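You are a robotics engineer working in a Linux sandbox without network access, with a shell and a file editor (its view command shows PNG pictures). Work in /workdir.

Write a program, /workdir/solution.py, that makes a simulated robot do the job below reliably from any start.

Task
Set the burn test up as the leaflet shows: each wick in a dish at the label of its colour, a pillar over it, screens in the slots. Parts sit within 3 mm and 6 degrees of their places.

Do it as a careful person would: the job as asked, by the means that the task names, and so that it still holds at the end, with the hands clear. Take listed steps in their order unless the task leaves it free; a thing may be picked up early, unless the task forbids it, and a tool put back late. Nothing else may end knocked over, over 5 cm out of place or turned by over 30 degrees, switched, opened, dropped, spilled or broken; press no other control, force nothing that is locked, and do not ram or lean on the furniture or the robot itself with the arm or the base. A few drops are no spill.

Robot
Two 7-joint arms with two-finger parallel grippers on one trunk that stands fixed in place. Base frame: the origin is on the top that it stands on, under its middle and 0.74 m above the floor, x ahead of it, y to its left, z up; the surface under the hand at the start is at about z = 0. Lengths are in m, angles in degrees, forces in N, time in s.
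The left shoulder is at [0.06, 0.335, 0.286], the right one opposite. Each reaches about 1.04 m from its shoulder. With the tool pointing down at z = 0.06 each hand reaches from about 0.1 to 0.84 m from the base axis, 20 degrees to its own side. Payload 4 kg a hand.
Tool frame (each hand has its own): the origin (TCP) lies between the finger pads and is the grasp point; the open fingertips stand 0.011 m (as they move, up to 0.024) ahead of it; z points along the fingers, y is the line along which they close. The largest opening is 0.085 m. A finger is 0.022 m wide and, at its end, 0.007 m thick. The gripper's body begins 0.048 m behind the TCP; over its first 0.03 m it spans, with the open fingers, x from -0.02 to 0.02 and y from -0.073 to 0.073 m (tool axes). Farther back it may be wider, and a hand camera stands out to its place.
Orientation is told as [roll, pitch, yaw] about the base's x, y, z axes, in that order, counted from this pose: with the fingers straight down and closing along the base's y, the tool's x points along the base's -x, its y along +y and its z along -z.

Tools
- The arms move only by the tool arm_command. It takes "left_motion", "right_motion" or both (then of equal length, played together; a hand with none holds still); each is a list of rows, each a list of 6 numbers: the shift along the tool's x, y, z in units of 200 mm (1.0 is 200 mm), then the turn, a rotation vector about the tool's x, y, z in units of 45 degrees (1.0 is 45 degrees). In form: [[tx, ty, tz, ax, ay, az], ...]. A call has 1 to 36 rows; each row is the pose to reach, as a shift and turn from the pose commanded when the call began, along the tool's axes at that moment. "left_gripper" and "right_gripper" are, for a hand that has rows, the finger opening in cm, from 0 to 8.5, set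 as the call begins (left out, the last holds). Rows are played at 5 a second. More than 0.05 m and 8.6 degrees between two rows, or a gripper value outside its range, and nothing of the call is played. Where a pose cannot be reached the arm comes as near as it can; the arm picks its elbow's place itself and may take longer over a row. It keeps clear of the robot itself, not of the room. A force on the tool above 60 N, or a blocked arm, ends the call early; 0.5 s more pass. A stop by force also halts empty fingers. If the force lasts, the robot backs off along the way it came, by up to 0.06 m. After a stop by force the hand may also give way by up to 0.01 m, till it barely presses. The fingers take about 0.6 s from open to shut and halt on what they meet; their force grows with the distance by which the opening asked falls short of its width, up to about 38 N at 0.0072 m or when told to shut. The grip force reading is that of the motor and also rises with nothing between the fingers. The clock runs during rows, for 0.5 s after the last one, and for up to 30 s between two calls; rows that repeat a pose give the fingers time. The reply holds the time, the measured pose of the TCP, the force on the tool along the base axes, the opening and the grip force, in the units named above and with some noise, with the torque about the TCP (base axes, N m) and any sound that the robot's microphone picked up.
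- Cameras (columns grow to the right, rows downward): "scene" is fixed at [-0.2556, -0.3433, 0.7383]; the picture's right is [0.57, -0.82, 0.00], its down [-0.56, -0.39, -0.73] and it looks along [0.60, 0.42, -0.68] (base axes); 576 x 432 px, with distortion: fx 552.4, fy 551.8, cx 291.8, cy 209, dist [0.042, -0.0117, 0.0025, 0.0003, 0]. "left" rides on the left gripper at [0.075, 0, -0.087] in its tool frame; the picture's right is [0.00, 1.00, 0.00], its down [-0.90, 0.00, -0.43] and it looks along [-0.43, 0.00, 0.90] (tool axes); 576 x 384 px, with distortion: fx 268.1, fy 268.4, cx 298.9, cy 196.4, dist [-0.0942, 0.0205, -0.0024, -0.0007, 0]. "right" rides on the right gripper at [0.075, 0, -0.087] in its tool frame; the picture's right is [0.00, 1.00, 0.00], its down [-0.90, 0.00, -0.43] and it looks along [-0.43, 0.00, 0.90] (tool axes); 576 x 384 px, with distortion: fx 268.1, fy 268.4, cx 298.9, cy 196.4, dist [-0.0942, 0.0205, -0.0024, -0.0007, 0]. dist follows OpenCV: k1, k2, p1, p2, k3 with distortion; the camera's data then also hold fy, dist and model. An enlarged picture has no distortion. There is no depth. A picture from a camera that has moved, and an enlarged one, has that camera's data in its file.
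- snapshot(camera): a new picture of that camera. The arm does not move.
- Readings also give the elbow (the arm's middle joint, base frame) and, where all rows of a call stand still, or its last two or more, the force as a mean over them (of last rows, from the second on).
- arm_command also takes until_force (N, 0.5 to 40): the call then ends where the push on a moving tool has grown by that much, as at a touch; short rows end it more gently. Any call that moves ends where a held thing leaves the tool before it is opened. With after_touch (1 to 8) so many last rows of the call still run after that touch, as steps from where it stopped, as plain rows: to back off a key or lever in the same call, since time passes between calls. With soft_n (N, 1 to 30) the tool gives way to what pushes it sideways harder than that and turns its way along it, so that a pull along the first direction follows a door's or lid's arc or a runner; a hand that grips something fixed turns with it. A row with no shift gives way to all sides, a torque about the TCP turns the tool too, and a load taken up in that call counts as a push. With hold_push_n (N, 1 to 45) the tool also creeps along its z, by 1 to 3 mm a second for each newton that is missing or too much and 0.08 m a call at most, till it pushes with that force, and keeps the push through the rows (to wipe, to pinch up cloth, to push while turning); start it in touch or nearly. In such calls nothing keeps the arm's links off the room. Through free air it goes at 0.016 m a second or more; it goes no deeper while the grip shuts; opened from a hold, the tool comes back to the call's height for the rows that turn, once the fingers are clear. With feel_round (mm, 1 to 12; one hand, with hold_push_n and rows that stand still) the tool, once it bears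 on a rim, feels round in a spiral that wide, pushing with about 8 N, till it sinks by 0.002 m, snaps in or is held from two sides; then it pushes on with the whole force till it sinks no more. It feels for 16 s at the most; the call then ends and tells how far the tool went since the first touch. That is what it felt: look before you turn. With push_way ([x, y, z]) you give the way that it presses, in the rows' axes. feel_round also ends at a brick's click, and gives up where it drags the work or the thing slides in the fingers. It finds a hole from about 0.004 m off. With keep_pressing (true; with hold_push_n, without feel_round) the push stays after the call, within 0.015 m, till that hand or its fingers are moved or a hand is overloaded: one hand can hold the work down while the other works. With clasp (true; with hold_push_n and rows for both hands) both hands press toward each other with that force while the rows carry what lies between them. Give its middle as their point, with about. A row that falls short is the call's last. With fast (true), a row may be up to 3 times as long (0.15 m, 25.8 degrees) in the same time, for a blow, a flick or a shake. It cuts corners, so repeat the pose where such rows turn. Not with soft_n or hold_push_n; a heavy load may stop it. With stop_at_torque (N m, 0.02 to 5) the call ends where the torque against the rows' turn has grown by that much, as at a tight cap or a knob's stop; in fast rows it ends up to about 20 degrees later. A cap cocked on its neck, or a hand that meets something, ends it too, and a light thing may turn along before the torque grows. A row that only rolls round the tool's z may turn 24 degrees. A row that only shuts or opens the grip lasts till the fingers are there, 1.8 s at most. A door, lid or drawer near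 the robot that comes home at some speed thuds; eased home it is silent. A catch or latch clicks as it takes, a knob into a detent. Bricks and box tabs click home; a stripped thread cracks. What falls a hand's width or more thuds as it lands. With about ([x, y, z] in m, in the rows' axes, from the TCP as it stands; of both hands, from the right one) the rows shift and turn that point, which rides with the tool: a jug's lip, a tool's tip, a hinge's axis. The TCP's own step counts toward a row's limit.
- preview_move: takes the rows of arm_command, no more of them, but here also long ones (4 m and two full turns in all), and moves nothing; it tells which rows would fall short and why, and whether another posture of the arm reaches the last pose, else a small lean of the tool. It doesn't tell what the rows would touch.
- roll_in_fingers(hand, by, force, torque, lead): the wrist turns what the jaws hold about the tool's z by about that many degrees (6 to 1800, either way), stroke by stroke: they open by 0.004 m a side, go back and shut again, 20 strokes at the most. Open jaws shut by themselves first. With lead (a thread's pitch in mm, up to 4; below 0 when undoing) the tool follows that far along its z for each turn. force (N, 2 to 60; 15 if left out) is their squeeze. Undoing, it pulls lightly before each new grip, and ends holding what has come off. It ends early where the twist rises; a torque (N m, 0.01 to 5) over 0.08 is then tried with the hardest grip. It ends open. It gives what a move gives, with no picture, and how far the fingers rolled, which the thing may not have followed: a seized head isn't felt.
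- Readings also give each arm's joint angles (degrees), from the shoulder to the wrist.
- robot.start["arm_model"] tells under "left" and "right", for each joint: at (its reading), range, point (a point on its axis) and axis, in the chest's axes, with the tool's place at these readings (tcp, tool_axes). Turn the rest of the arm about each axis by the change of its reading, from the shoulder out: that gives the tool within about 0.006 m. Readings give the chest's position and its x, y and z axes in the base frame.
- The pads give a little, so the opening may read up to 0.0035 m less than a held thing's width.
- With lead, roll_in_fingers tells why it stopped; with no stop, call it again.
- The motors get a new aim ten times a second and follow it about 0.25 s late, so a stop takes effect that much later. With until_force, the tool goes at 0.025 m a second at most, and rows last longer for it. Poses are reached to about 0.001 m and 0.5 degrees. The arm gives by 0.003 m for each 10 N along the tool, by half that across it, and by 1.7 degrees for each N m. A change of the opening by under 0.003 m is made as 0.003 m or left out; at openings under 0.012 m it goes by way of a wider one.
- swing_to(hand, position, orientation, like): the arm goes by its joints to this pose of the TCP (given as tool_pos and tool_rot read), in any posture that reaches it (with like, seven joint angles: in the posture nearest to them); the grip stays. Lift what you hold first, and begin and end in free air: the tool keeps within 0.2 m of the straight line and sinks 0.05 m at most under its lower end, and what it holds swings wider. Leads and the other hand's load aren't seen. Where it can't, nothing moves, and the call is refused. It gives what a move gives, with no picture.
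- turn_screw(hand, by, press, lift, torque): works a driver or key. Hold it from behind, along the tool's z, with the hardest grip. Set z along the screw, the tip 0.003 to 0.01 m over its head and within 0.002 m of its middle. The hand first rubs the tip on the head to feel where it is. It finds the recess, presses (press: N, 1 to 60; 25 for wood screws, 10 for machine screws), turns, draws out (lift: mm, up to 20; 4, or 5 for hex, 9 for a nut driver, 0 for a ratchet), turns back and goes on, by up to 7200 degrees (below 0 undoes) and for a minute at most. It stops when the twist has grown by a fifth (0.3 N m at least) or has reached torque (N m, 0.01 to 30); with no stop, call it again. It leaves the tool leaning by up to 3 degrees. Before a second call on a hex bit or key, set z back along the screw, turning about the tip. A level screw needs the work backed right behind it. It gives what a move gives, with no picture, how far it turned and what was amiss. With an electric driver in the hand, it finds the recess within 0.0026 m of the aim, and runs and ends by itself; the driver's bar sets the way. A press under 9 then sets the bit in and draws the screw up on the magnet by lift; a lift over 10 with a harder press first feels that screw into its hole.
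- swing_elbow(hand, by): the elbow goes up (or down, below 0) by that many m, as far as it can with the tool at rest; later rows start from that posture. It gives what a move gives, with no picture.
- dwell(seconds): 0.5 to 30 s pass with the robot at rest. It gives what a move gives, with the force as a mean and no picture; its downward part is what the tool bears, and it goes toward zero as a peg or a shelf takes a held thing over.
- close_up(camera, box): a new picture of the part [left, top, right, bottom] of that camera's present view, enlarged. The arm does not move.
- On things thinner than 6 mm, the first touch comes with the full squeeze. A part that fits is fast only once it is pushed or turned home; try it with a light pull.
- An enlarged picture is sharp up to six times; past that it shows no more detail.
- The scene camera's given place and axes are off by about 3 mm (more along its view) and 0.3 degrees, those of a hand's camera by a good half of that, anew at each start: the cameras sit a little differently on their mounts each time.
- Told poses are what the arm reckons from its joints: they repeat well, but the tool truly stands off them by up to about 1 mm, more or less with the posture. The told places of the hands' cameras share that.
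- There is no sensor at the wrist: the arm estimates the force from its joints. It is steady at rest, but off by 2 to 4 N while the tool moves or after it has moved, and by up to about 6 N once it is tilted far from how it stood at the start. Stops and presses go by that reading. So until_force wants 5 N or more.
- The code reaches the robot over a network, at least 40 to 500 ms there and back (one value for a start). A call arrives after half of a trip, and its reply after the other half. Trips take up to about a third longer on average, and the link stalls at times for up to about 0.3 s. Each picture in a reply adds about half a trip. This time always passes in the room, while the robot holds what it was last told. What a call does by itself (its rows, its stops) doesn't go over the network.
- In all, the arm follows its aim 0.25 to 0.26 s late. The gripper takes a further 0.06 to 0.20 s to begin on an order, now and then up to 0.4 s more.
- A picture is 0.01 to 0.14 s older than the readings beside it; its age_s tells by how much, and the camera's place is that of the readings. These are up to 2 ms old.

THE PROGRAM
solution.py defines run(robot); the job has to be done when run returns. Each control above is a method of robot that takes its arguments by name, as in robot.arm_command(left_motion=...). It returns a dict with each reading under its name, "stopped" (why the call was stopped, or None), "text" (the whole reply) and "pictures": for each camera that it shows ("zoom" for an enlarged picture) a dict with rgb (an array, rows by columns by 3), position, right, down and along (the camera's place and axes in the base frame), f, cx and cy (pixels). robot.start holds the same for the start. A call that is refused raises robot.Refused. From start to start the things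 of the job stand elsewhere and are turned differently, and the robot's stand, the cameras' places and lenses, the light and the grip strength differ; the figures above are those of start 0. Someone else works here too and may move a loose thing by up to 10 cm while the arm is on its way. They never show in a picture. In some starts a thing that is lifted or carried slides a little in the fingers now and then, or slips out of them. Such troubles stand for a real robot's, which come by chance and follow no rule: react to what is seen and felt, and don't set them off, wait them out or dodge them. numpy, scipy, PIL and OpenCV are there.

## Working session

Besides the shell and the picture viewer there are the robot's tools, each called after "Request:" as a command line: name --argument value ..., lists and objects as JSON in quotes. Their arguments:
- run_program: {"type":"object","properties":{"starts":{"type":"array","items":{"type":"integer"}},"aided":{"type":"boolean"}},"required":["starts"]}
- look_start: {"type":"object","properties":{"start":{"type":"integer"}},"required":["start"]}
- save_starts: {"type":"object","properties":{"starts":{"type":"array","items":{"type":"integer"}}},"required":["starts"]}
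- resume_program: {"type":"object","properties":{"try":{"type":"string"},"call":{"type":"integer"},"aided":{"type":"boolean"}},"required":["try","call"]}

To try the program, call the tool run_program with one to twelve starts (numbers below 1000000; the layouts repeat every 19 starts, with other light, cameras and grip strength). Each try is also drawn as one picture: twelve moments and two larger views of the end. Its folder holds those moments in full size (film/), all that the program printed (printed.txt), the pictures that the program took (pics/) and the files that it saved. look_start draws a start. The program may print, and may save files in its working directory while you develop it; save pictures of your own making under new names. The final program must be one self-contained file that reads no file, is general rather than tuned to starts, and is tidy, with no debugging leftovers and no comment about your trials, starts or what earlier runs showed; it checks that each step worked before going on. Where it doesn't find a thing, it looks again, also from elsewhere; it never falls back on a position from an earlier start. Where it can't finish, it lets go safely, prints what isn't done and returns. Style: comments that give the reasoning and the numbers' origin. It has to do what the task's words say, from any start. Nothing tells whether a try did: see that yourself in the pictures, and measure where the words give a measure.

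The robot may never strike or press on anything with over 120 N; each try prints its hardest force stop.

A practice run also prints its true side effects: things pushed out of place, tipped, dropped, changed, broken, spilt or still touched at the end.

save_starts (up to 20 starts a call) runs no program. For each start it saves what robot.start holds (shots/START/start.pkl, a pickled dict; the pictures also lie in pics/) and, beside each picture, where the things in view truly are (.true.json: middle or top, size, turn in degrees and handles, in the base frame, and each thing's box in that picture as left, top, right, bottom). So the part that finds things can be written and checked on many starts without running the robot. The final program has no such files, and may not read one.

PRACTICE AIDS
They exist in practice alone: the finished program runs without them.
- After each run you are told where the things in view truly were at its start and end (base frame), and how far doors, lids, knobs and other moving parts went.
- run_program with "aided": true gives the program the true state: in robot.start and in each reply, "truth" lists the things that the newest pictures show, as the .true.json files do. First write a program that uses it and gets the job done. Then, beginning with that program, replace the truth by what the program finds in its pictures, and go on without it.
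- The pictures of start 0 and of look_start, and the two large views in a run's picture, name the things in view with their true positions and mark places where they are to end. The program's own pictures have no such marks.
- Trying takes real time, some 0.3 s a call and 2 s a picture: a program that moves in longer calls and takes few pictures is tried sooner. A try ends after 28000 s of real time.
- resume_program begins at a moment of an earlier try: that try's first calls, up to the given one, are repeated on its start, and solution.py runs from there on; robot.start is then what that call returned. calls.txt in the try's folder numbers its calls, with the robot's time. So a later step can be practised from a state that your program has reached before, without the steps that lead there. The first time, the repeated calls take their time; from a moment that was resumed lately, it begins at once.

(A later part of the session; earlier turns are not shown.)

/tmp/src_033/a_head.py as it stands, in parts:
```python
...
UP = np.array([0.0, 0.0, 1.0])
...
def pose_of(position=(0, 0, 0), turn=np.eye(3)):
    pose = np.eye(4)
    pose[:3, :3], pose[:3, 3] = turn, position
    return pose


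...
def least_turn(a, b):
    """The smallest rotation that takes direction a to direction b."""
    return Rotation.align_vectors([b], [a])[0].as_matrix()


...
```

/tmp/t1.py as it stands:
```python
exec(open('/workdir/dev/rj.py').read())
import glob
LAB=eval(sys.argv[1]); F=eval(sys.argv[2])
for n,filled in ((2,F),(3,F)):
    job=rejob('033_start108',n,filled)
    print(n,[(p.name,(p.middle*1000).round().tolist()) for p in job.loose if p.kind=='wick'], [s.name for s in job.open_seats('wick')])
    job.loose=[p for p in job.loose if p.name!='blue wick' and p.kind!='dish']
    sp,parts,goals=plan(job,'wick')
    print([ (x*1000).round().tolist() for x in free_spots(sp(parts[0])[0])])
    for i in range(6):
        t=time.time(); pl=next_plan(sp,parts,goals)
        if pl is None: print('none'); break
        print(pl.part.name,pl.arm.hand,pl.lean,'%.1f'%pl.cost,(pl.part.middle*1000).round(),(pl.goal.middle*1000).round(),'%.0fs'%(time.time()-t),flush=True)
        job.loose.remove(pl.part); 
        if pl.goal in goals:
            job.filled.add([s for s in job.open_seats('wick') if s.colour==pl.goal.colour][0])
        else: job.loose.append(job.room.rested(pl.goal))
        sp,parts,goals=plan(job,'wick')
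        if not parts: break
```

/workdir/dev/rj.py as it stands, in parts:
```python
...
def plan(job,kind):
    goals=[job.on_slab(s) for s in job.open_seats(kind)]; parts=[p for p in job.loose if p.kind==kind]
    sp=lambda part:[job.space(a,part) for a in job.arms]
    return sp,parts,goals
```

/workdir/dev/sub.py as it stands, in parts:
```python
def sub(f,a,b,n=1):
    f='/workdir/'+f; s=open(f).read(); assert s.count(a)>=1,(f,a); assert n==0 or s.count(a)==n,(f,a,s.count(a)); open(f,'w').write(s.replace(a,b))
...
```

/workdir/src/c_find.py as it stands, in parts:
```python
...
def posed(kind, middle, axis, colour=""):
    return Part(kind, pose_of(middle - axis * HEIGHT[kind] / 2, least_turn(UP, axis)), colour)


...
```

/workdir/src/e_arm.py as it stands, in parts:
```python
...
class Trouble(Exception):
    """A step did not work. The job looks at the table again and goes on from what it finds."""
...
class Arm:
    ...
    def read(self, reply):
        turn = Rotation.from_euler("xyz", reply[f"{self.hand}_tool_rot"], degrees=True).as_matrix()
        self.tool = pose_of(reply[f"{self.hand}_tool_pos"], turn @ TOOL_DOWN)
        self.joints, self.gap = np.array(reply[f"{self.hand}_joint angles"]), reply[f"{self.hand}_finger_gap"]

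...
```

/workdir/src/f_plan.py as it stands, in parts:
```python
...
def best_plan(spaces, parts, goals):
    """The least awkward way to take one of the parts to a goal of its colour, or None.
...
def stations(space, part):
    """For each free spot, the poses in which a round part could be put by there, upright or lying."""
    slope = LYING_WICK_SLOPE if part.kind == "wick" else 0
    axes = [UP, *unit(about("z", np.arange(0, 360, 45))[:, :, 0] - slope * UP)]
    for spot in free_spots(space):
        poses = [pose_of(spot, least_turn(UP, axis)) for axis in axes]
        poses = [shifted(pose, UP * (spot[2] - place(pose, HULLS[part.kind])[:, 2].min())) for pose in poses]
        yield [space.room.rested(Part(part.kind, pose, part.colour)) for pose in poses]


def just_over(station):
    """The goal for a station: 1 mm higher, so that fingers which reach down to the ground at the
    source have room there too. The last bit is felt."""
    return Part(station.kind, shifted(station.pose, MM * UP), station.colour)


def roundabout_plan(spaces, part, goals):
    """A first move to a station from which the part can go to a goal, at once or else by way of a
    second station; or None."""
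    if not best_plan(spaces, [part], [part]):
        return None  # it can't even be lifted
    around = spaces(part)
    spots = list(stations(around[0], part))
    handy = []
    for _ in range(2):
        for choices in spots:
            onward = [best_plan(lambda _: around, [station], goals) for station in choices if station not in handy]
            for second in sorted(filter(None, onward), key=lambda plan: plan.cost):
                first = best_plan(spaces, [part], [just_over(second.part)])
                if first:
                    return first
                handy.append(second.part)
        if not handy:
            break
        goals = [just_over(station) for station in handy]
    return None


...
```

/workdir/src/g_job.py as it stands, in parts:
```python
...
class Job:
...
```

```bash
cd /workdir; cat > /tmp/e3.py <<'EOF'
exec(open('/workdir/dev/sub.py').read())
sub('src/f_plan.py','''            for second in sorted(filter(None, onward), key=lambda plan: plan.cost):
                first = best_plan(spaces, [part], [just_over(second.part)])
                if first:
                    return first
                handy.append(second.part)
''','''            pairs = [(best_plan(spaces, [part], [just_over(second.part)]), second) for second in onward if second]
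            whole = [(first, second) for first, second in pairs if first]
            if whole:
                return min(whole, key=lambda pair: pair[0].cost + pair[1].cost)[0]
            handy += [second.part for _, second in pairs]
''')
EOF
python3 /tmp/e3.py; (timeout 560 python3 dev/tplan.py "[10,12,18]" > /tmp/p0.txt 2>&1 &) ; timeout 560 python3 dev/tplan.py "[1,3,13,17]" > /tmp/p1.txt 2>&1; sleep 5; cat /tmp/p0.txt /tmp/p1.txt | sed 's/\[[-0-9. ]*\]\[[-0-9. ]*\] | //g';  python3 /tmp/t1.py "('red','green','blue')" "[0,1,2,5]"; sed -n 75,260p src/c_find.py
```

```text
10 wL< 60 c3.5 h80 | STAGE left -150 c4.5 [ 0.22  0.44  0.02 -0.7   0.7  -0.13] | wL< 40 c4.4 h60 14s
12 STAGE left 70 c2.4 [ 0.18  0.06  0.01  0.99  0.   -0.13] | wL> 60 c3.2 h130 18s
18 STAGE left -100 c0.1 [ 0.43  0.05  0.01  0.7  -0.7  -0.13] | wL> 60 c3.3 h60 | pL< -70 c5.9 h105 17s
1 STAGE left -100 c0.4 [ 0.41  0.45  0.02  0.    0.99 -0.13] | wL< 60 c3.2 h60 | pL< 60 c4.2 h105 11s
3 STAGE left -100 c0.4 [ 0.44  0.21  0.01  0.7  -0.7  -0.13] | wL> 60 c3.0 h60 13s
13 wL< 60 c4.1 h60 | STAGE left 130 c1.6 [ 0.25  0.48  0.02 -0.7   0.7  -0.13] | wL< 50 c3.5 h60 11s
17 STAGE left 110 c1.4 [ 0.26  0.41  0.03 -0.   -1.    0.  ] | pL> 50 c3.9 h105 32s
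2 [('blue wick', [470.0, 535.0, 42.0]), ('red wick', [186.0, 502.0, 6.0]), ('green wick', [338.0, 592.0, 6.0])] ['red wick', 'green wick']
[[166.0, 500.0, 0.0], [414.0, 434.0, 9.0], [278.0, 434.0, 9.0], [186.0, 68.0, 0.0], [166.0, -160.0, 0.0], [462.0, -178.0, 0.0], [466.0, 326.0, 0.0]]
green wick left 60 4.6 [338. 592.   6.] [313. 204.  53.] 0s
red wick left 120 1.5 [186. 502.   6.] [280. 480.  16.] 5s
red wick left 50 3.5 [280. 480.  15.] [413. 193.  53.] 0s
3 [('red wick', [138.0, -241.0, 6.0]), ('green wick', [338.0, 591.0, 6.0])] ['red wick', 'green wick']
[[166.0, 500.0, 0.0], [414.0, 434.0, 9.0], [278.0, 434.0, 9.0], [186.0, 68.0, 0.0], [166.0, -160.0, 0.0], [462.0, -178.0, 0.0], [466.0, 326.0, 0.0]]
green wick left 60 5.0 [338. 591.   6.] [313. 204.  53.] 1s
red wick right 140 2.8 [ 138. -241.    6.] [304. 490.  16.] 17s
red wick left 50 3.5 [304. 490.  15.] [413. 193.  53.] 0s
    """0 to 1 where a cue stands out by level in a line of under 11 pixels."""
    ridge = cv2.morphologyEx(cue.astype(np.float32), cv2.MORPH_TOPHAT, np.ones((11, 11), np.uint8))
    return cv2.dilate(np.clip(ridge / level - 0.4, 0, 1), np.ones((3, 3), np.uint8))


def streaks(volume, heights, axes, length, most):
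    """Middle and direction of the best marked straight runs of that length in a stack of plans."""
    seeds = np.argwhere(volume > 0.5)
    seeds = seeds[::len(seeds) // 5000 + 1]
    pitches = [heights[1] - heights[0], CELL, CELL]
    runs = np.linspace(-0.5, 0.5, 13)[:, None, None] * length * axes[:, [2, 0, 1]] / pitches
    reach = int(np.abs(runs).max()) + 2
    padded = np.pad(volume, reach)
    strides = np.array(padded.strides) // padded.itemsize
    starts = (seeds + reach) @ strides
    marks = sum(padded.ravel()[starts[:, None] + steps] for steps in np.rint(runs).astype(int) @ strides)
    middles, best = cell_point(seeds[:, 1], seeds[:, 2], heights[seeds[:, 0]]), marks.max(axis=1) / len(runs)
    for _ in range(most):
        if best.max(initial=0) > 0.4:
            seed = np.argmax(best)
            best[gap_between(middles, middles[seed]) < 15 * MM] = 0
            yield middles[seed], axes[np.argmax(marks[seed])]


def views_of(points, views):
    """The views that show these points; those of one hand if it has three, as the arms differ by 1 mm."""
    showing = [view for view in views if view.shows(view.project(points)[0]).all()]
    own = max(([view for view in showing if view.hand == hand] for hand in HANDS), key=len)
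    return own if len(own) >= 3 else showing


def find_slab(views):
    """The slab's pose and the colours of its labels from -x to +x, or None."""
    hues = [balanced(view) @ np.array(list(HUES.values())).T for view in views]
    plans = plan_of(views, [np.clip(hue - 0.3, 0, 0.4) / 0.4 for hue in hues], SLAB_TOP)
    spots = {colour: blobs(plans[..., i].copy(), SLAB_TOP, 15 * MM, 8) for i, colour in enumerate(HUES)}
    best, best_score = None, 0.45
    for labels in itertools.permutations(HUES):
        for first, middle, last in itertools.product(*(spots[colour] for colour in labels)):
            # A blob may lie anywhere along its 60 mm label.
            if abs(gap_between(first, last) - 0.2) > 0.05 or gap_between((first + last) / 2, middle) > 0.04:
                continue
            along = unit(last - first)
            turn = np.column_stack([along, np.cross(UP, along), UP])
            pose = pose_of((first + middle + last) / 3 - turn @ [0, LABEL_Y, SLAB_TOP], turn)
            showing = views_of(middle, views)
            pose, edges = fit(slab_outline(labels), pose, showing, (12, 4, 0, 0, 0, 2), pose[:3, 3], turn)
            if score_of(edges) > best_score:
                best, best_score = (pose, labels), score_of(edges)
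    return best


def posed(kind, middle, axis, colour=""):
    return Part(kind, pose_of(middle - axis * HEIGHT[kind] / 2, least_turn(UP, axis)), colour)


def whiteness(colours):
    return np.clip(colours.min(axis=2) / 0.5, 0, 1)


def yellowness(colours):
    return np.clip((colours @ YELLOW - 0.25) / 0.35, 0, 1)


def directions(count):
    """Directions that the golden angle spreads evenly over the upper half sphere; 600 lie 6 degrees apart."""
    rise, turn = (np.arange(count) + 0.5) / count, np.arange(count) * 2.39996
    return np.column_stack([np.sqrt(1 - rise ** 2) * np.cos(turn), np.sqrt(1 - rise ** 2) * np.sin(turn), rise])


def guesses(kind, views, room):
    """Rough poses in which parts of a kind may lie, each with the spread of its error."""
    colours = [balanced(view) for view in views]
    whites = [whiteness(c) for c in colours]
    headings = about("z", np.arange(0, 360, 30))[:, :, 0]
    if kind == "dish":
        for spot in blobs(plan_of(views, whites, 24 * MM), 18 * MM, HALF[kind], 10):
            for axis in (UP, *unit(UP + 0.3 * headings[::2])):
                yield posed(kind, spot, axis), (4, 4, 4, 7, 7, 0)
    elif kind == "pillar":
        yellows = [yellowness(c) for c in colours]
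        # The top of a standing pillar may be burnt out to white, which is only 0.4 over a well lit table.
        tops = [np.maximum(yellow, np.clip(c[..., 1] / 0.25 - 0.6, 0, 1)) for yellow, c in zip(yellows, colours)]
        for spot in blobs(plan_of(views, tops, 57 * MM), 31 * MM, HALF[kind], 24):
            yield posed(kind, spot, UP), (5, 5, 5, 2, 2, 0)
        for spot in blobs(plan_of(views, yellows, 26 * MM), 22 * MM, HALF[kind], 24):
            for axis in headings[:6]:
                yield posed(kind, spot, axis), (6, 6, 4, 3, 3, 10)
    elif kind == "wick":
        heights = np.arange(2, 92, 4) * MM
        cues = [np.dstack([thin(c @ hue, 0.2) for hue in STEM_HUES.values()]) for c in colours]
        volume = np.stack([plan_of(views, cues, z) for z in heights]) * room.bare()[..., None]
        tabs = blobs(plan_of(views, whites, 7 * MM), 40 * MM, HALF[kind], 30)
        for i, colour in enumerate(HUES):
            for middle, axis in streaks(volume[..., i], heights, directions(600), 54 * MM, 16):
                for sign in (1, -1):
                    yield posed(kind, middle - sign * axis * 3 * MM, sign * axis, colour), (5, 5, 5, 6, 6, 6)
            for spot in tabs:
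                yield posed(kind, spot, UP, colour), (3, 3, 4, 1, 1, 0)
            # A wick that lies on its tab's rim and its tip has its middle 6 mm over the ground.
            for level in np.searchsorted(heights, 5 * MM + np.array([0, BOARD_TOP, SLAB_TOP])):
                for bar in bars(volume[level, ..., i], heights[level], np.array([28, 1]) * MM, 6, range(0, 180, 6)):
                    for sign in (1, -1):
                        axis = unit(sign * bar[:3, 0] - LYING_WICK_SLOPE * UP)
                        yield posed(kind, bar[:3, 3] - 3 * MM * axis, axis, colour), (6, 6, 2, 2, 2, 3)
    else:
        top = BOARD_TOP + HEIGHT[kind]
        plan = plan_of(views, [thin(c.min(axis=2), 0.25) for c in colours], top)
        for bar in bars(plan, top, np.array([HALF[kind], MM]), 8, range(0, 180, 3), 20 * MM):
            yield Part(kind, shifted(bar, -UP * HEIGHT[kind])), (4, 4, 2, 2, 2, 2)


def surface_cue(kind, view):
    """0 to 1 where a picture shows what such a part's surface may be: white, yellow or just plain."""
    if kind != "screen":
        return (whiteness if kind == "dish" else yellowness)(balanced(view))
    slope = np.linalg.norm(np.gradient(view.log, axis=(0, 1)), axis=0).max(axis=2)
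    return cv2.erode(FAINT_EDGE ** 2 / (slope ** 2 + FAINT_EDGE ** 2), np.ones((3, 3), np.uint8))


def stray_guesses(kind, views, room):
    """Further guesses, for a part that has fallen: at any slant, and on top of other things."""
    cues, bare = [surface_cue(kind, view) for view in views], room.bare()
    for z in np.array([3, 15, 30, 50, 80] if kind == "screen" else [25, 45, 65]) * MM:
        plan = plan_of(views, cues, z)
        if kind == "screen":
            half = np.array([HALF[kind], HEIGHT[kind] / 2]) + 3 * MM
            edges = plan_of(views, [1 - cue for cue in cues], z) * bare
            for bar in bars(edges, z, half, 6, range(0, 180, 4), frame=7 * MM):
                for roll, pitch in ((0, 0), (20, 0), (-20, 0), (0, 20), (0, -20)):
                    pose = bar @ pose_of(turn=about("y", pitch) @ about("x", 90 + roll))
                    yield Part(kind, pose @ pose_of(-UP * HEIGHT[kind] / 2)), (4, 4, 6, 8, 8, 3)
        else:
            for spot in blobs(plan * bare, z, HALF["pillar"], 8):
                for axis in directions(30):
                    yield posed(kind, spot, axis), (5, 5, 7, 10, 10, 10)


def evidence(part, edges):
    """The share of a part's outline that the pictures back; of a wick, stem and tab each."""
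    if part.kind != "wick":
        return score_of(edges)
    support = edges.support()
    return np.sqrt(np.prod([support[chosen].sum() / max(chosen.sum(), 8) for chosen in (edges.tinted, ~edges.tinted)]))


def stem_contrast(part, views):
    """By how much each hue stands out along a wick's stem, against the ground 4 mm to either side."""
    stem, contrasts = place(part.pose, np.linspace(12, 64, 20)[:, None] * MM * UP), [np.zeros(3)]
    for view in views:
        side = unit(np.cross(stem - view.camera[:3, 3], part.pose[:3, 2]))
        pixels = view.project(stem + np.array([-4, 0, 4])[:, None, None] * MM * side)[0]
        left, middle, right = view.read(view.log, pixels) @ np.array(list(HUES.values())).T
        contrasts.append((middle - np.maximum(left, right))[view.shows(pixels).all(axis=0)])
    return dict(zip(HUES, np.median(np.vstack(contrasts), axis=0)))


def right_way_round(part, view):
    """A pillar or a lying dish, turned end for end if the end that faces the camera calls for that.
    Both have one plain end, on which the brightness runs on smoothly even under a shadow. On the
    other it jumps: across the rim of the pillar's funnel, or from the dish's floor to its wall."""
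    eye, top = place(inverse(part.pose), view.camera[:3, 3]), HEIGHT[part.kind]
    on_top, (radii, least_jump) = eye[2] > top / 2, ENDS[part.kind]
    rings = np.stack([ring(radius, top * on_top, 32)[:, :3] for radius in radii])
    # The outline places the rings to about 1 mm.
    tries = [view.project(place(part.pose, rings + np.array([x, y, 0]) * MM))[0]
             for x, y in itertools.product((-1, 0, 1), repeat=2)]
    if abs(unit(eye - top * on_top * UP)[2]) < 0.4 or not view.shows(np.array(tries)).all():
        return part
    # The highest difference across the rings takes slopes of the light out. Red shows it in shade,
    # green where red is burnt out; blue is too grainy on a yellow part.
    jumps = np.abs(np.diff([view.read(view.log, at)[..., :2] for at in tries], len(radii) - 1, axis=1))
    jump = np.median(jumps.max(axis=(1, 3)), axis=1).max()
    # A jump within a fifth of the limit settles nothing.
    wrong = jump > 1.2 * least_jump if on_top == (part.kind == "pillar") else jump < 0.8 * least_jump
    return posed(part.kind, part.middle, -part.pose[:3, 2]) if wrong else part


def lacks_wick(pillar, views):
    """Whether no wick sticks out of a seated pillar. Near its tip, give or take 1 mm, a wick is darker
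    than the pillar's top to both sides by 0.55 or more in log red or green; a bare top gives 0.1."""
    spot, depths = place(pillar.pose, (ENTRY["pillar"] - SEATED["pillar"] - 2.5 * MM) * UP), []
    for view in views:
        side = unit(np.cross(spot - view.camera[:3, 3], UP))
        pixels = view.project(spot + np.add.outer([-4, 0, 4], [-1, 0, 1])[..., None] * MM * side)[0]
        left, middle, right = view.read(view.log, pixels)[..., :2]
```

```bash
cd /workdir; cat > /tmp/e4.py <<'EOF'
exec(open('/workdir/dev/sub.py').read())
sub('src/f_plan.py','''        poses = [pose_of(spot, least_turn(UP, axis)) for axis in axes]
''','''        poses = [posed(part.kind, spot, axis).pose for axis in axes]
''')
EOF
python3 /tmp/e4.py; cat > dev/resurvey.py <<'EOF'

_tr=Job.transfer
def _tr2(self,plan,seats,giver=None):
    _tr(self,plan,seats,giver)
    if plan.goal not in seats and not giver and plan.part not in self.loose: raise Trouble('TEST resurvey')
Job.transfer=_tr2
EOF
(timeout 560 python3 dev/tplan.py "[10,12,18]" > /tmp/p0.txt 2>&1 &) ; timeout 560 python3 dev/tplan.py "[1,3,13,17]" > /tmp/p1.txt 2>&1; sleep 5; cat /tmp/p0.txt /tmp/p1.txt | sed 's/\[[-0-9. ]*\]\[[-0-9. ]*\] | //g'; dev/mk.sh dev/resurvey.py
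```

```text
10 wL< 60 c3.5 h80 | STAGE left 140 c4.3 [ 0.24  0.41  0.02 -0.   -0.99 -0.13] | wL> 60 c2.9 h60 19s
12 STAGE left 70 c2.4 [ 0.15  0.06  0.01  0.99  0.   -0.13] | wL> 60 c3.2 h130 22s
18 STAGE left -100 c0.2 [ 0.41  0.08  0.01  0.7  -0.7  -0.13] | wL> 60 c3.3 h60 | pL< -70 c5.9 h105 21s
1 STAGE left -90 c0.6 [ 0.41  0.42  0.02 -0.   -0.99 -0.13] | wL> 50 c2.9 h60 | pL< 60 c4.2 h105 17s
3 STAGE left -90 c0.3 [ 0.41  0.24  0.01  0.7  -0.7  -0.13] | wL> 60 c2.9 h60 16s
13 wL< 60 c4.1 h60 | STAGE left 130 c1.5 [ 0.28  0.46  0.02 -0.7   0.7  -0.13] | wL< 50 c3.6 h60 11s
17 STAGE left 110 c1.3 [ 0.26  0.43  0.03 -0.   -1.    0.  ] | pL> 50 c3.9 h105 42s
```

Request:
run_program --starts '[108,127,124,115,131,126]'

```text
start 108: the program ran to its end; ended at 1376 s after 710 calls; force stops 0; side effects: none; picture: runs/034_start108/film.png
truly, at the start (base frame, m): burn test slab middle [0.314, 0.212, 0.012], turned 174.0 degrees; drip dish middle [0.265, 0.425, 0.019], turned -90.0 degrees; red test wick middle [0.186, 0.501, 0.005], turned 82.0 degrees; test pillar middle [0.147, -0.045, 0.026], turned 60.0 degrees; drip dish middle [0.35, 0.425, 0.019], turned -90.0 degrees; green test wick middle [0.338, 0.591, 0.005], turned -5.0 degrees; test pillar middle [0.26, -0.09, 0.035], turned -90.0 degrees; drip dish middle [0.484, 0.44, 0.016], turned 152.0 degrees; blue test wick middle [0.47, 0.535, 0.043], turned -16.0 degrees; test pillar middle [0.318, -0.045, 0.035], turned -90.0 degrees; draught screen middle [0.384, -0.045, 0.057], turned -90.0 degrees; draught screen middle [0.449, -0.045, 0.057], turned -90.0 degrees; screen board middle [0.35, -0.045, 0.014], turned -90.0 degrees; dish board middle [0.35, 0.465, 0.005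], turned -90.0 degrees; burn test leaflet middle [0.628, 0.156, 0.133], turned -91.0 degrees; green t-shirt middle [0.344, -0.293, 0.036], its own corners (two of the hem, then the upper outer ends) [[0.264, -0.29, 0.003], [0.339, -0.271, 0.002], [0.362, -0.393, 0.001], [0.284, -0.222, 0.003]], the middle of its top edge [0.437, -0.347, 0.002], 18% lying open
truly, at the end (base frame, m): burn test slab middle [0.314, 0.212, 0.012], turned 174.0 degrees; drip dish middle [0.214, 0.215, 0.025], turned -36.0 degrees; test pillar middle [0.413, 0.194, 0.048], turned 99.0 degrees; drip dish middle [0.313, 0.203, 0.025], turned -126.0 degrees; green test wick middle [0.314, 0.204, 0.053], turned 168.0 degrees; test pillar middle [0.214, 0.215, 0.048], turned -66.0 degrees; drip dish middle [0.413, 0.193, 0.025], turned 59.0 degrees; blue test wick middle [0.214, 0.215, 0.053], turned 95.0 degrees; test pillar middle [0.314, 0.205, 0.048], turned -51.0 degrees; draught screen middle [0.264, 0.213, 0.057], turned -96.0 degrees; draught screen middle [0.361, 0.203, 0.056], turned -96.0 degrees; green t-shirt middle [0.344, -0.293, 0.036], its own corners (two of the hem, then the upper outer ends) [[0.264, -0.29, 0.003], [0.339, -0.271, 0.002], [0.362, -0.393, 0.001], [0.284, -0.222, 0.003]], the middle of its top edge [0.437, -0.347, 0.002], 18% lying open; burn test leaflet middle [0.628, 0.156, 0.133], turned -91.0 degrees; screen board middle [0.349, -0.045, 0.014], turned -90.0 degrees; dish board middle [0.35, 0.465, 0.005], turned -90.0 degrees
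124 Trouble: the dish is not where it was
301 Trouble: the right arm was stopped: stopped in row 6 (right hand): the held thing left the tool; the commanded pose is now the measured one
553 Trouble: TEST resurvey
709 Trouble: the left arm was stopped: stopped in row 6 (left hand): the held thing left the tool; the commanded pose is now the measured one
800 Trouble: the blue wick is not where it was
924 Trouble: TEST resurvey
1376 The burn test is set up.

start 127: the program ran to its end; ended at 857 s after 428 calls; force stops 0; side effects: none; picture: runs/034_start127/film.png
truly, at the start (base frame, m): burn test slab middle [0.314, 0.212, 0.012], turned 174.0 degrees; drip dish middle [0.265, 0.425, 0.019], turned -90.0 degrees; red test wick middle [0.186, 0.501, 0.005], turned 82.0 degrees; test pillar middle [0.147, -0.045, 0.026], turned 60.0 degrees; drip dish middle [0.35, 0.425, 0.019], turned -90.0 degrees; green test wick middle [0.337, 0.591, 0.005], turned -5.0 degrees; test pillar middle [0.26, -0.09, 0.035], turned -90.0 degrees; drip dish middle [0.484, 0.44, 0.016], turned 152.0 degrees; blue test wick middle [0.469, 0.535, 0.043], turned -16.0 degrees; test pillar middle [0.318, -0.045, 0.035], turned -90.0 degrees; draught screen middle [0.384, -0.045, 0.057], turned -90.0 degrees; draught screen middle [0.449, -0.045, 0.057], turned -90.0 degrees; screen board middle [0.35, -0.045, 0.014], turned -90.0 degrees; green t-shirt middle [0.344, -0.293, 0.036], its own corners (two of the hem, then the upper outer ends) [[0.264, -0.29, 0.003], [0.339, -0.271, 0.002], [0.362, -0.393, 0.001], [0.285, -0.222, 0.003]], the middle of its top edge [0.438, -0.346, 0.002], 18% lying open; burn test leaflet middle [0.628, 0.156, 0.133], turned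 -91.0 degrees; dish board middle [0.35, 0.465, 0.005], turned -90.0 degrees
truly, at the end (base frame, m): burn test slab middle [0.314, 0.212, 0.012], turned 174.0 degrees; drip dish middle [0.214, 0.214, 0.025], turned -36.0 degrees; test pillar middle [0.414, 0.192, 0.048], turned 99.0 degrees; drip dish middle [0.314, 0.204, 0.025], turned -127.0 degrees; green test wick middle [0.314, 0.204, 0.053], turned 171.0 degrees; test pillar middle [0.214, 0.214, 0.048], turned -66.0 degrees; drip dish middle [0.413, 0.193, 0.025], turned 125.0 degrees; blue test wick middle [0.214, 0.214, 0.053], turned -101.0 degrees; test pillar middle [0.314, 0.204, 0.048], turned -51.0 degrees; draught screen middle [0.266, 0.213, 0.056], turned -96.0 degrees; draught screen middle [0.364, 0.203, 0.057], turned -96.0 degrees; green t-shirt middle [0.344, -0.293, 0.036], its own corners (two of the hem, then the upper outer ends) [[0.264, -0.29, 0.003], [0.339, -0.271, 0.002], [0.362, -0.393, 0.001], [0.285, -0.222, 0.003]], the middle of its top edge [0.438, -0.346, 0.002], 18% lying open; burn test leaflet middle [0.628, 0.156, 0.133], turned -91.0 degrees; screen board middle [0.349, -0.045, 0.014], turned -90.0 degrees; dish board middle [0.35, 0.465, 0.005], turned -90.0 degrees
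365 Trouble: TEST resurvey
857 The burn test is set up.

start 124: the program ran to its end; ended at 721 s after 361 calls; force stops 0; side effects: none; picture: runs/034_start124/film.png
truly, at the start (base frame, m): burn test slab middle [0.266, 0.184, 0.012], turned 20.0 degrees; drip dish middle [0.156, 0.375, 0.019], turned 134.0 degrees; red test wick middle [0.111, 0.483, 0.005], turned 54.0 degrees; test pillar middle [0.073, -0.099, 0.026], turned 62.0 degrees; drip dish middle [0.266, 0.417, 0.019], turned -7.0 degrees; green test wick middle [0.198, 0.506, 0.043], turned -94.0 degrees; test pillar middle [0.16, -0.14, 0.035], turned -90.0 degrees; drip dish middle [0.374, 0.405, 0.019], turned -121.0 degrees; blue test wick middle [0.36, 0.55, 0.005], turned 2.0 degrees; test pillar middle [0.218, -0.095, 0.035], turned -90.0 degrees; draught screen middle [0.284, -0.095, 0.057], turned -90.0 degrees; draught screen middle [0.349, -0.095, 0.057], turned -90.0 degrees; burn test leaflet middle [0.533, 0.131, 0.133], turned -90.0 degrees; screen board middle [0.25, -0.095, 0.014], turned -90.0 degrees; green t-shirt middle [0.244, -0.343, 0.036], its own corners (two of the hem, then the upper outer ends) [[0.164, -0.34, 0.003], [0.239, -0.321, 0.002], [0.262, -0.443, 0.001], [0.184, -0.272, 0.003]], the middle of its top edge [0.337, -0.397, 0.002], 18% lying open; dish board middle [0.271, 0.431, 0.005], turned -96.0 degrees
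truly, at the end (base frame, m): burn test slab middle [0.266, 0.184, 0.012], turned 20.0 degrees; drip dish middle [0.17, 0.157, 0.025], turned -175.0 degrees; test pillar middle [0.265, 0.191, 0.048], turned 111.0 degrees; drip dish middle [0.264, 0.191, 0.025], turned -61.0 degrees; green test wick middle [0.264, 0.191, 0.053], turned -179.0 degrees; test pillar middle [0.358, 0.226, 0.048], turned -39.0 degrees; drip dish middle [0.358, 0.226, 0.025], turned -160.0 degrees; blue test wick middle [0.358, 0.226, 0.053], turned -62.0 degrees; test pillar middle [0.169, 0.157, 0.048], turned -24.0 degrees; draught screen middle [0.313, 0.205, 0.057], turned -70.0 degrees; draught screen middle [0.218, 0.171, 0.057], turned -70.0 degrees; green t-shirt middle [0.244, -0.343, 0.036], its own corners (two of the hem, then the upper outer ends) [[0.164, -0.34, 0.003], [0.239, -0.321, 0.002], [0.262, -0.443, 0.001], [0.184, -0.272, 0.003]], the middle of its top edge [0.337, -0.397, 0.002], 18% lying open; burn test leaflet middle [0.533, 0.131, 0.133], turned -90.0 degrees; dish board middle [0.271, 0.431, 0.005], turned -96.0 degrees; screen board middle [0.25, -0.095, 0.014], turned -90.0 degrees
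721 The burn test is set up.

start 115: the program ran to its end; ended at 864 s after 429 calls; force stops 0; side effects: none; picture: runs/034_start115/film.png
truly, at the start (base frame, m): burn test slab middle [0.327, 0.214, 0.012], turned -4.0 degrees; drip dish middle [0.213, 0.436, 0.018], turned -26.0 degrees; red test wick middle [0.242, 0.553, 0.043], turned 35.0 degrees; test pillar middle [0.106, -0.014, 0.026], turned 132.0 degrees; drip dish middle [0.352, 0.46, 0.019], turned -166.0 degrees; green test wick middle [0.289, 0.511, 0.043], turned -72.0 degrees; test pillar middle [0.182, -0.108, 0.019], turned -92.0 degrees; drip dish middle [0.42, 0.408, 0.019], turned -99.0 degrees; blue test wick middle [0.507, 0.455, 0.005], turned -71.0 degrees; test pillar middle [0.317, -0.045, 0.035], turned -91.0 degrees; draught screen middle [0.382, -0.046, 0.057], turned -91.0 degrees; draught screen middle [0.447, -0.047, 0.057], turned -91.0 degrees; burn test leaflet middle [0.617, 0.109, 0.133], turned -91.0 degrees; screen board middle [0.349, -0.046, 0.014], turned -91.0 degrees; dish board middle [0.342, 0.461, 0.005], turned -99.0 degrees; green t-shirt middle [0.344, -0.293, 0.036], its own corners (two of the hem, then the upper outer ends) [[0.264, -0.29, 0.003], [0.339, -0.271, 0.002], [0.362, -0.393, 0.001], [0.285, -0.222, 0.003]], the middle of its top edge [0.438, -0.346, 0.002], 18% lying open
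truly, at the end (base frame, m): burn test slab middle [0.327, 0.214, 0.012], turned -4.0 degrees; drip dish middle [0.228, 0.228, 0.025], turned -19.0 degrees; test pillar middle [0.329, 0.221, 0.048], turned 128.0 degrees; drip dish middle [0.328, 0.221, 0.025], turned 145.0 degrees; green test wick middle [0.329, 0.221, 0.053], turned -135.0 degrees; test pillar middle [0.228, 0.228, 0.048], turned 165.0 degrees; drip dish middle [0.427, 0.215, 0.025], turned -133.0 degrees; blue test wick middle [0.429, 0.215, 0.053], turned -44.0 degrees; test pillar middle [0.429, 0.215, 0.048], turned -79.0 degrees; draught screen middle [0.28, 0.221, 0.056], turned -94.0 degrees; draught screen middle [0.375, 0.214, 0.056], turned -94.0 degrees; green t-shirt middle [0.344, -0.293, 0.036], its own corners (two of the hem, then the upper outer ends) [[0.264, -0.29, 0.003], [0.339, -0.271, 0.002], [0.362, -0.393, 0.001], [0.285, -0.222, 0.003]], the middle of its top edge [0.438, -0.346, 0.002], 18% lying open; burn test leaflet middle [0.617, 0.109, 0.133], turned -91.0 degrees; dish board middle [0.342, 0.461, 0.005], turned -99.0 degrees; screen board middle [0.348, -0.046, 0.014], turned -91.0 degrees
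294 Trouble: TEST resurvey
864 The burn test is set up.

start 131: the program ran to its end; ended at 977 s after 482 calls; force stops 0; side effects: none; picture: runs/034_start131/film.png
truly, at the start (base frame, m): burn test slab middle [0.259, 0.163, 0.012], turned 168.0 degrees; drip dish middle [0.206, 0.434, 0.019], turned 174.0 degrees; red test wick middle [0.258, 0.488, 0.043], turned -81.0 degrees; test pillar middle [0.128, 0.001, 0.019], turned 85.0 degrees; drip dish middle [0.302, 0.406, 0.019], turned -97.0 degrees; green test wick middle [0.323, 0.456, 0.043], turned -118.0 degrees; test pillar middle [0.236, -0.097, 0.035], turned -121.0 degrees; drip dish middle [0.381, 0.377, 0.019], turned 28.0 degrees; blue test wick middle [0.406, 0.44, 0.043], turned -133.0 degrees; test pillar middle [0.265, -0.027, 0.035], turned -89.0 degrees; draught screen middle [0.331, -0.026, 0.057], turned -89.0 degrees; draught screen middle [0.396, -0.024, 0.057], turned -89.0 degrees; burn test leaflet middle [0.579, 0.184, 0.133], turned -90.0 degrees; dish board middle [0.306, 0.445, 0.005], turned -97.0 degrees; screen board middle [0.297, -0.026, 0.014], turned -89.0 degrees; green t-shirt middle [0.294, -0.293, 0.036], its own corners (two of the hem, then the upper outer ends) [[0.214, -0.29, 0.003], [0.289, -0.271, 0.002], [0.312, -0.393, 0.001], [0.235, -0.222, 0.003]], the middle of its top edge [0.388, -0.346, 0.002], 18% lying open
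truly, at the end (base frame, m): burn test slab middle [0.259, 0.163, 0.012], turned 168.0 degrees; drip dish middle [0.16, 0.176, 0.025], turned -138.0 degrees; test pillar middle [0.16, 0.176, 0.048], turned 110.0 degrees; drip dish middle [0.258, 0.155, 0.025], turned -49.0 degrees; green test wick middle [0.258, 0.155, 0.053], turned 161.0 degrees; test pillar middle [0.356, 0.133, 0.048], turned -88.0 degrees; drip dish middle [0.355, 0.134, 0.025], turned -28.0 degrees; blue test wick middle [0.16, 0.175, 0.053], turned 148.0 degrees; test pillar middle [0.258, 0.155, 0.048], turned -87.0 degrees; draught screen middle [0.307, 0.149, 0.057], turned -102.0 degrees; draught screen middle [0.207, 0.17, 0.056], turned -102.0 degrees; green t-shirt middle [0.294, -0.293, 0.036], its own corners (two of the hem, then the upper outer ends) [[0.214, -0.29, 0.003], [0.289, -0.271, 0.002], [0.312, -0.393, 0.001], [0.235, -0.222, 0.003]], the middle of its top edge [0.388, -0.346, 0.002], 18% lying open; screen board middle [0.297, -0.026, 0.014], turned -89.0 degrees; burn test leaflet middle [0.579, 0.184, 0.133], turned -90.0 degrees; dish board middle [0.306, 0.445, 0.005], turned -97.0 degrees
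492 Trouble: TEST resurvey
705 Trouble: the pillar is not where it was
977 The burn test is set up.

start 126: the program ran to its end; ended at 3120 s after 1275 calls; force stops 0; side effects: none; picture: runs/034_start126/film.png
truly, at the start (base frame, m): burn test slab middle [0.313, 0.108, 0.012], turned 92.0 degrees; drip dish middle [0.214, 0.344, 0.019], turned -172.0 degrees; red test wick middle [0.262, 0.485, 0.005], turned 1.0 degrees; test pillar middle [0.089, -0.098, 0.026], turned -116.0 degrees; drip dish middle [0.338, 0.322, 0.019], turned -86.0 degrees; green test wick middle [0.333, 0.407, 0.043], turned -86.0 degrees; test pillar middle [0.26, -0.19, 0.035], turned -90.0 degrees; drip dish middle [0.416, 0.355, 0.019], turned 85.0 degrees; blue test wick middle [0.399, 0.445, 0.043], turned 89.0 degrees; test pillar middle [0.318, -0.145, 0.035], turned -90.0 degrees; draught screen middle [0.384, -0.145, 0.057], turned -90.0 degrees; draught screen middle [0.449, -0.145, 0.057], turned -90.0 degrees; burn test leaflet middle [0.615, 0.184, 0.133], turned -87.0 degrees; green t-shirt middle [0.344, -0.393, 0.036], its own corners (two of the hem, then the upper outer ends) [[0.264, -0.39, 0.003], [0.34, -0.371, 0.002], [0.362, -0.493, 0.001], [0.285, -0.322, 0.003]], the middle of its top edge [0.438, -0.446, 0.002], 18% lying open; screen board middle [0.35, -0.145, 0.014], turned -90.0 degrees; dish board middle [0.336, 0.362, 0.005], turned -86.0 degrees
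truly, at the end (base frame, m): burn test slab middle [0.313, 0.108, 0.012], turned 92.0 degrees; drip dish middle [0.305, 0.107, 0.025], turned -91.0 degrees; test pillar middle [0.31, 0.009, 0.048], turned -84.0 degrees; drip dish middle [0.302, 0.208, 0.025], turned -84.0 degrees; green test wick middle [0.146, 0.068, 0.006], turned -63.0 degrees; test pillar middle [0.302, 0.209, 0.048], turned 2.0 degrees; drip dish middle [0.309, 0.008, 0.025], turned 27.0 degrees; blue test wick middle [0.302, 0.208, 0.053], turned 41.0 degrees; test pillar middle [0.543, 0.657, 0.019], turned -105.0 degrees; draught screen middle [0.307, 0.158, 0.057], turned -178.0 degrees; draught screen middle [0.311, 0.059, 0.057], turned 2.0 degrees; yellow tea towel middle [0.332, 0.643, 0.021], its own corners [[0.427, 0.724, 0.001], [0.379, 0.636, 0.001], [0.383, 0.552, 0.001], [0.159, 0.699, 0.001]], 24% lying open; dish board middle [0.336, 0.362, 0.005], turned -86.0 degrees; screen board middle [0.35, -0.145, 0.014], turned -90.0 degrees
truly, parts that move: green mailer right lid wing turns from 90 (shut) to 0 (open) degrees: 0 at the start, 0 to 0 on the way, 0 at the end
810 A pillar is not at its place.
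810 Trouble: a pillar is not in sight
915 A green wick is not at its place.
992 Trouble: TEST resurvey
1176 Trouble: the slab is not where it was
1350 Trouble: the slab is not where it was
1526 Trouble: the slab is not where it was
1707 Trouble: the slab is not where it was
1882 Trouble: the slab is not where it was
2055 Trouble: the slab is not where it was
2240 Trouble: the slab is not where it was
2414 Trouble: the slab is not where it was
2588 Trouble: the slab is not where it was
2771 Trouble: the slab is not where it was
2944 Trouble: the slab is not where it was
3116 Trouble: the slab is not where it was
3120 Not done: green wick, pillar
```

```bash
cd /workdir; grep -a -n "PLAN\|PRINT\|TEXT\|STOPPED" runs/034_start126/log.txt | cut -c1-190 | head -50
```

```text
12:  93.4 PLAN dish left lean 0 tilt 0 cost 0.3 [416.4 356.   19. ] -> [309.4   8.7  25. ] 
39: 182.7 PLAN dish right lean -10 tilt 0 cost 0.3 [338.6 322.9  19. ] -> [301.7 208.6  25. ] 
66: 233.2 PLAN dish right lean 20 tilt 22 cost 0.6 [214.2 344.7  19.4] -> [305.6 108.6  25. ] 
92: 282.6 PLAN red wick left lean 60 tilt 98 cost 7.0 [262.2 485.5   5.8] -> [309.4   8.7  53. ] 
130: 364.2 PLAN green wick left lean 10 tilt 0 cost 0.4 [332.9 407.6  43. ] -> [305.6 108.6  53. ] 
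156: 417.5 PLAN blue wick left lean 10 tilt 0 cost 0.4 [399.4 446.1  42.3] -> [301.7 208.6  53. ] 
182: 469.2 PLAN pillar left lean 0 tilt 0 cost 0.1 [ 89.6 -97.8  26. ] -> [309.4   8.7  48. ] 
208: 528.6 PLAN pillar left lean 0 tilt 0 cost 0.3 [ 318.3 -145.1   35. ] -> [305.6 108.6  48. ] 
234: 585.7 PLAN pillar left lean 10 tilt 0 cost 0.5 [ 260.2 -190.    35. ] -> [301.7 208.6  48. ] 
260: 645.9 PLAN screen left lean 0 tilt 2 cost 0.4 [ 449.3 -144.2   55.7] -> [311.5  58.8  56.5] 
279: 684.0   TEXT  [[1.0, 0.0, 0.0], [0.0, 1.0, 0.0], [0.0, 0.0, 1.0]] heard: thud, thud
290: 707.0 PLAN screen right lean 0 tilt 2 cost 0.5 [ 383.9 -144.9   55.9] -> [307.7 158.7  56.5] 
328: 810.5 PRINT A pillar is not at its place.
332: 810.5 PRINT Trouble: a pillar is not in sight
344: 915.1 PRINT A green wick is not at its place.
352: 915.1 PLAN green wick left lean -100 tilt 97 cost 3.5 [561.5 496.    6.5] -> [150.   62.    7.3] STATION
370: 991.7 PRINT Trouble: TEST resurvey
388:1104.1 PLAN green wick right lean 60 tilt 96 cost 5.3 [149.9  62.2   7.3] -> [305.6 108.6  53. ] 
411:1175.5 PRINT Trouble: the slab is not where it was
427:1281.2 PLAN green wick right lean 60 tilt 95 cost 5.3 [149.7  62.4   7.5] -> [305.6 108.6  53. ] 
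449:1349.8 PRINT Trouble: the slab is not where it was
465:1456.7 PLAN green wick right lean 60 tilt 96 cost 5.5 [149.1  62.9   7.1] -> [305.6 108.6  53. ] 
487:1525.5 PRINT Trouble: the slab is not where it was
505:1635.5 PLAN green wick right lean 60 tilt 94 cost 5.2 [148.7  63.3   8.4] -> [305.6 108.6  53. ] 
528:1706.9 PRINT Trouble: the slab is not where it was
544:1812.3 PLAN green wick right lean 60 tilt 96 cost 5.5 [148.6  63.5   7.2] -> [305.6 108.6  53. ] 
566:1881.7 PRINT Trouble: the slab is not where it was
582:1985.6 PLAN green wick right lean 60 tilt 95 cost 5.4 [148.5  64.8   7.4] -> [305.6 108.6  53. ] 
604:2054.6 PRINT Trouble: the slab is not where it was
622:2169.2 PLAN green wick right lean 60 tilt 95 cost 5.2 [148.1  65.1   7.6] -> [305.6 108.6  53. ] 
645:2239.8 PRINT Trouble: the slab is not where it was
661:2344.8 PLAN green wick right lean 60 tilt 95 cost 5.2 [148.3  65.4   7.9] -> [305.6 108.6  53. ] 
683:2413.8 PRINT Trouble: the slab is not where it was
699:2518.4 PLAN green wick right lean 60 tilt 95 cost 5.2 [148.1  65.4   7.6] -> [305.6 108.6  53. ] 
721:2587.9 PRINT Trouble: the slab is not where it was
739:2699.4 PLAN green wick right lean 60 tilt 96 cost 5.9 [147.4  65.8   6.8] -> [305.6 108.6  53. ] 
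762:2770.6 PRINT Trouble: the slab is not where it was
778:2873.6 PLAN green wick right lean 60 tilt 95 cost 5.3 [147.4  66.2   7.5] -> [305.6 108.6  53. ] 
800:2944.4 PRINT Trouble: the slab is not where it was
816:3046.8 PLAN green wick right lean 60 tilt 95 cost 5.2 [146.8  65.7   7.4] -> [305.6 108.6  53. ] 
838:3116.0 PRINT Trouble: the slab is not where it was
841:3119.7 PRINT Not done: green wick, pillar
```

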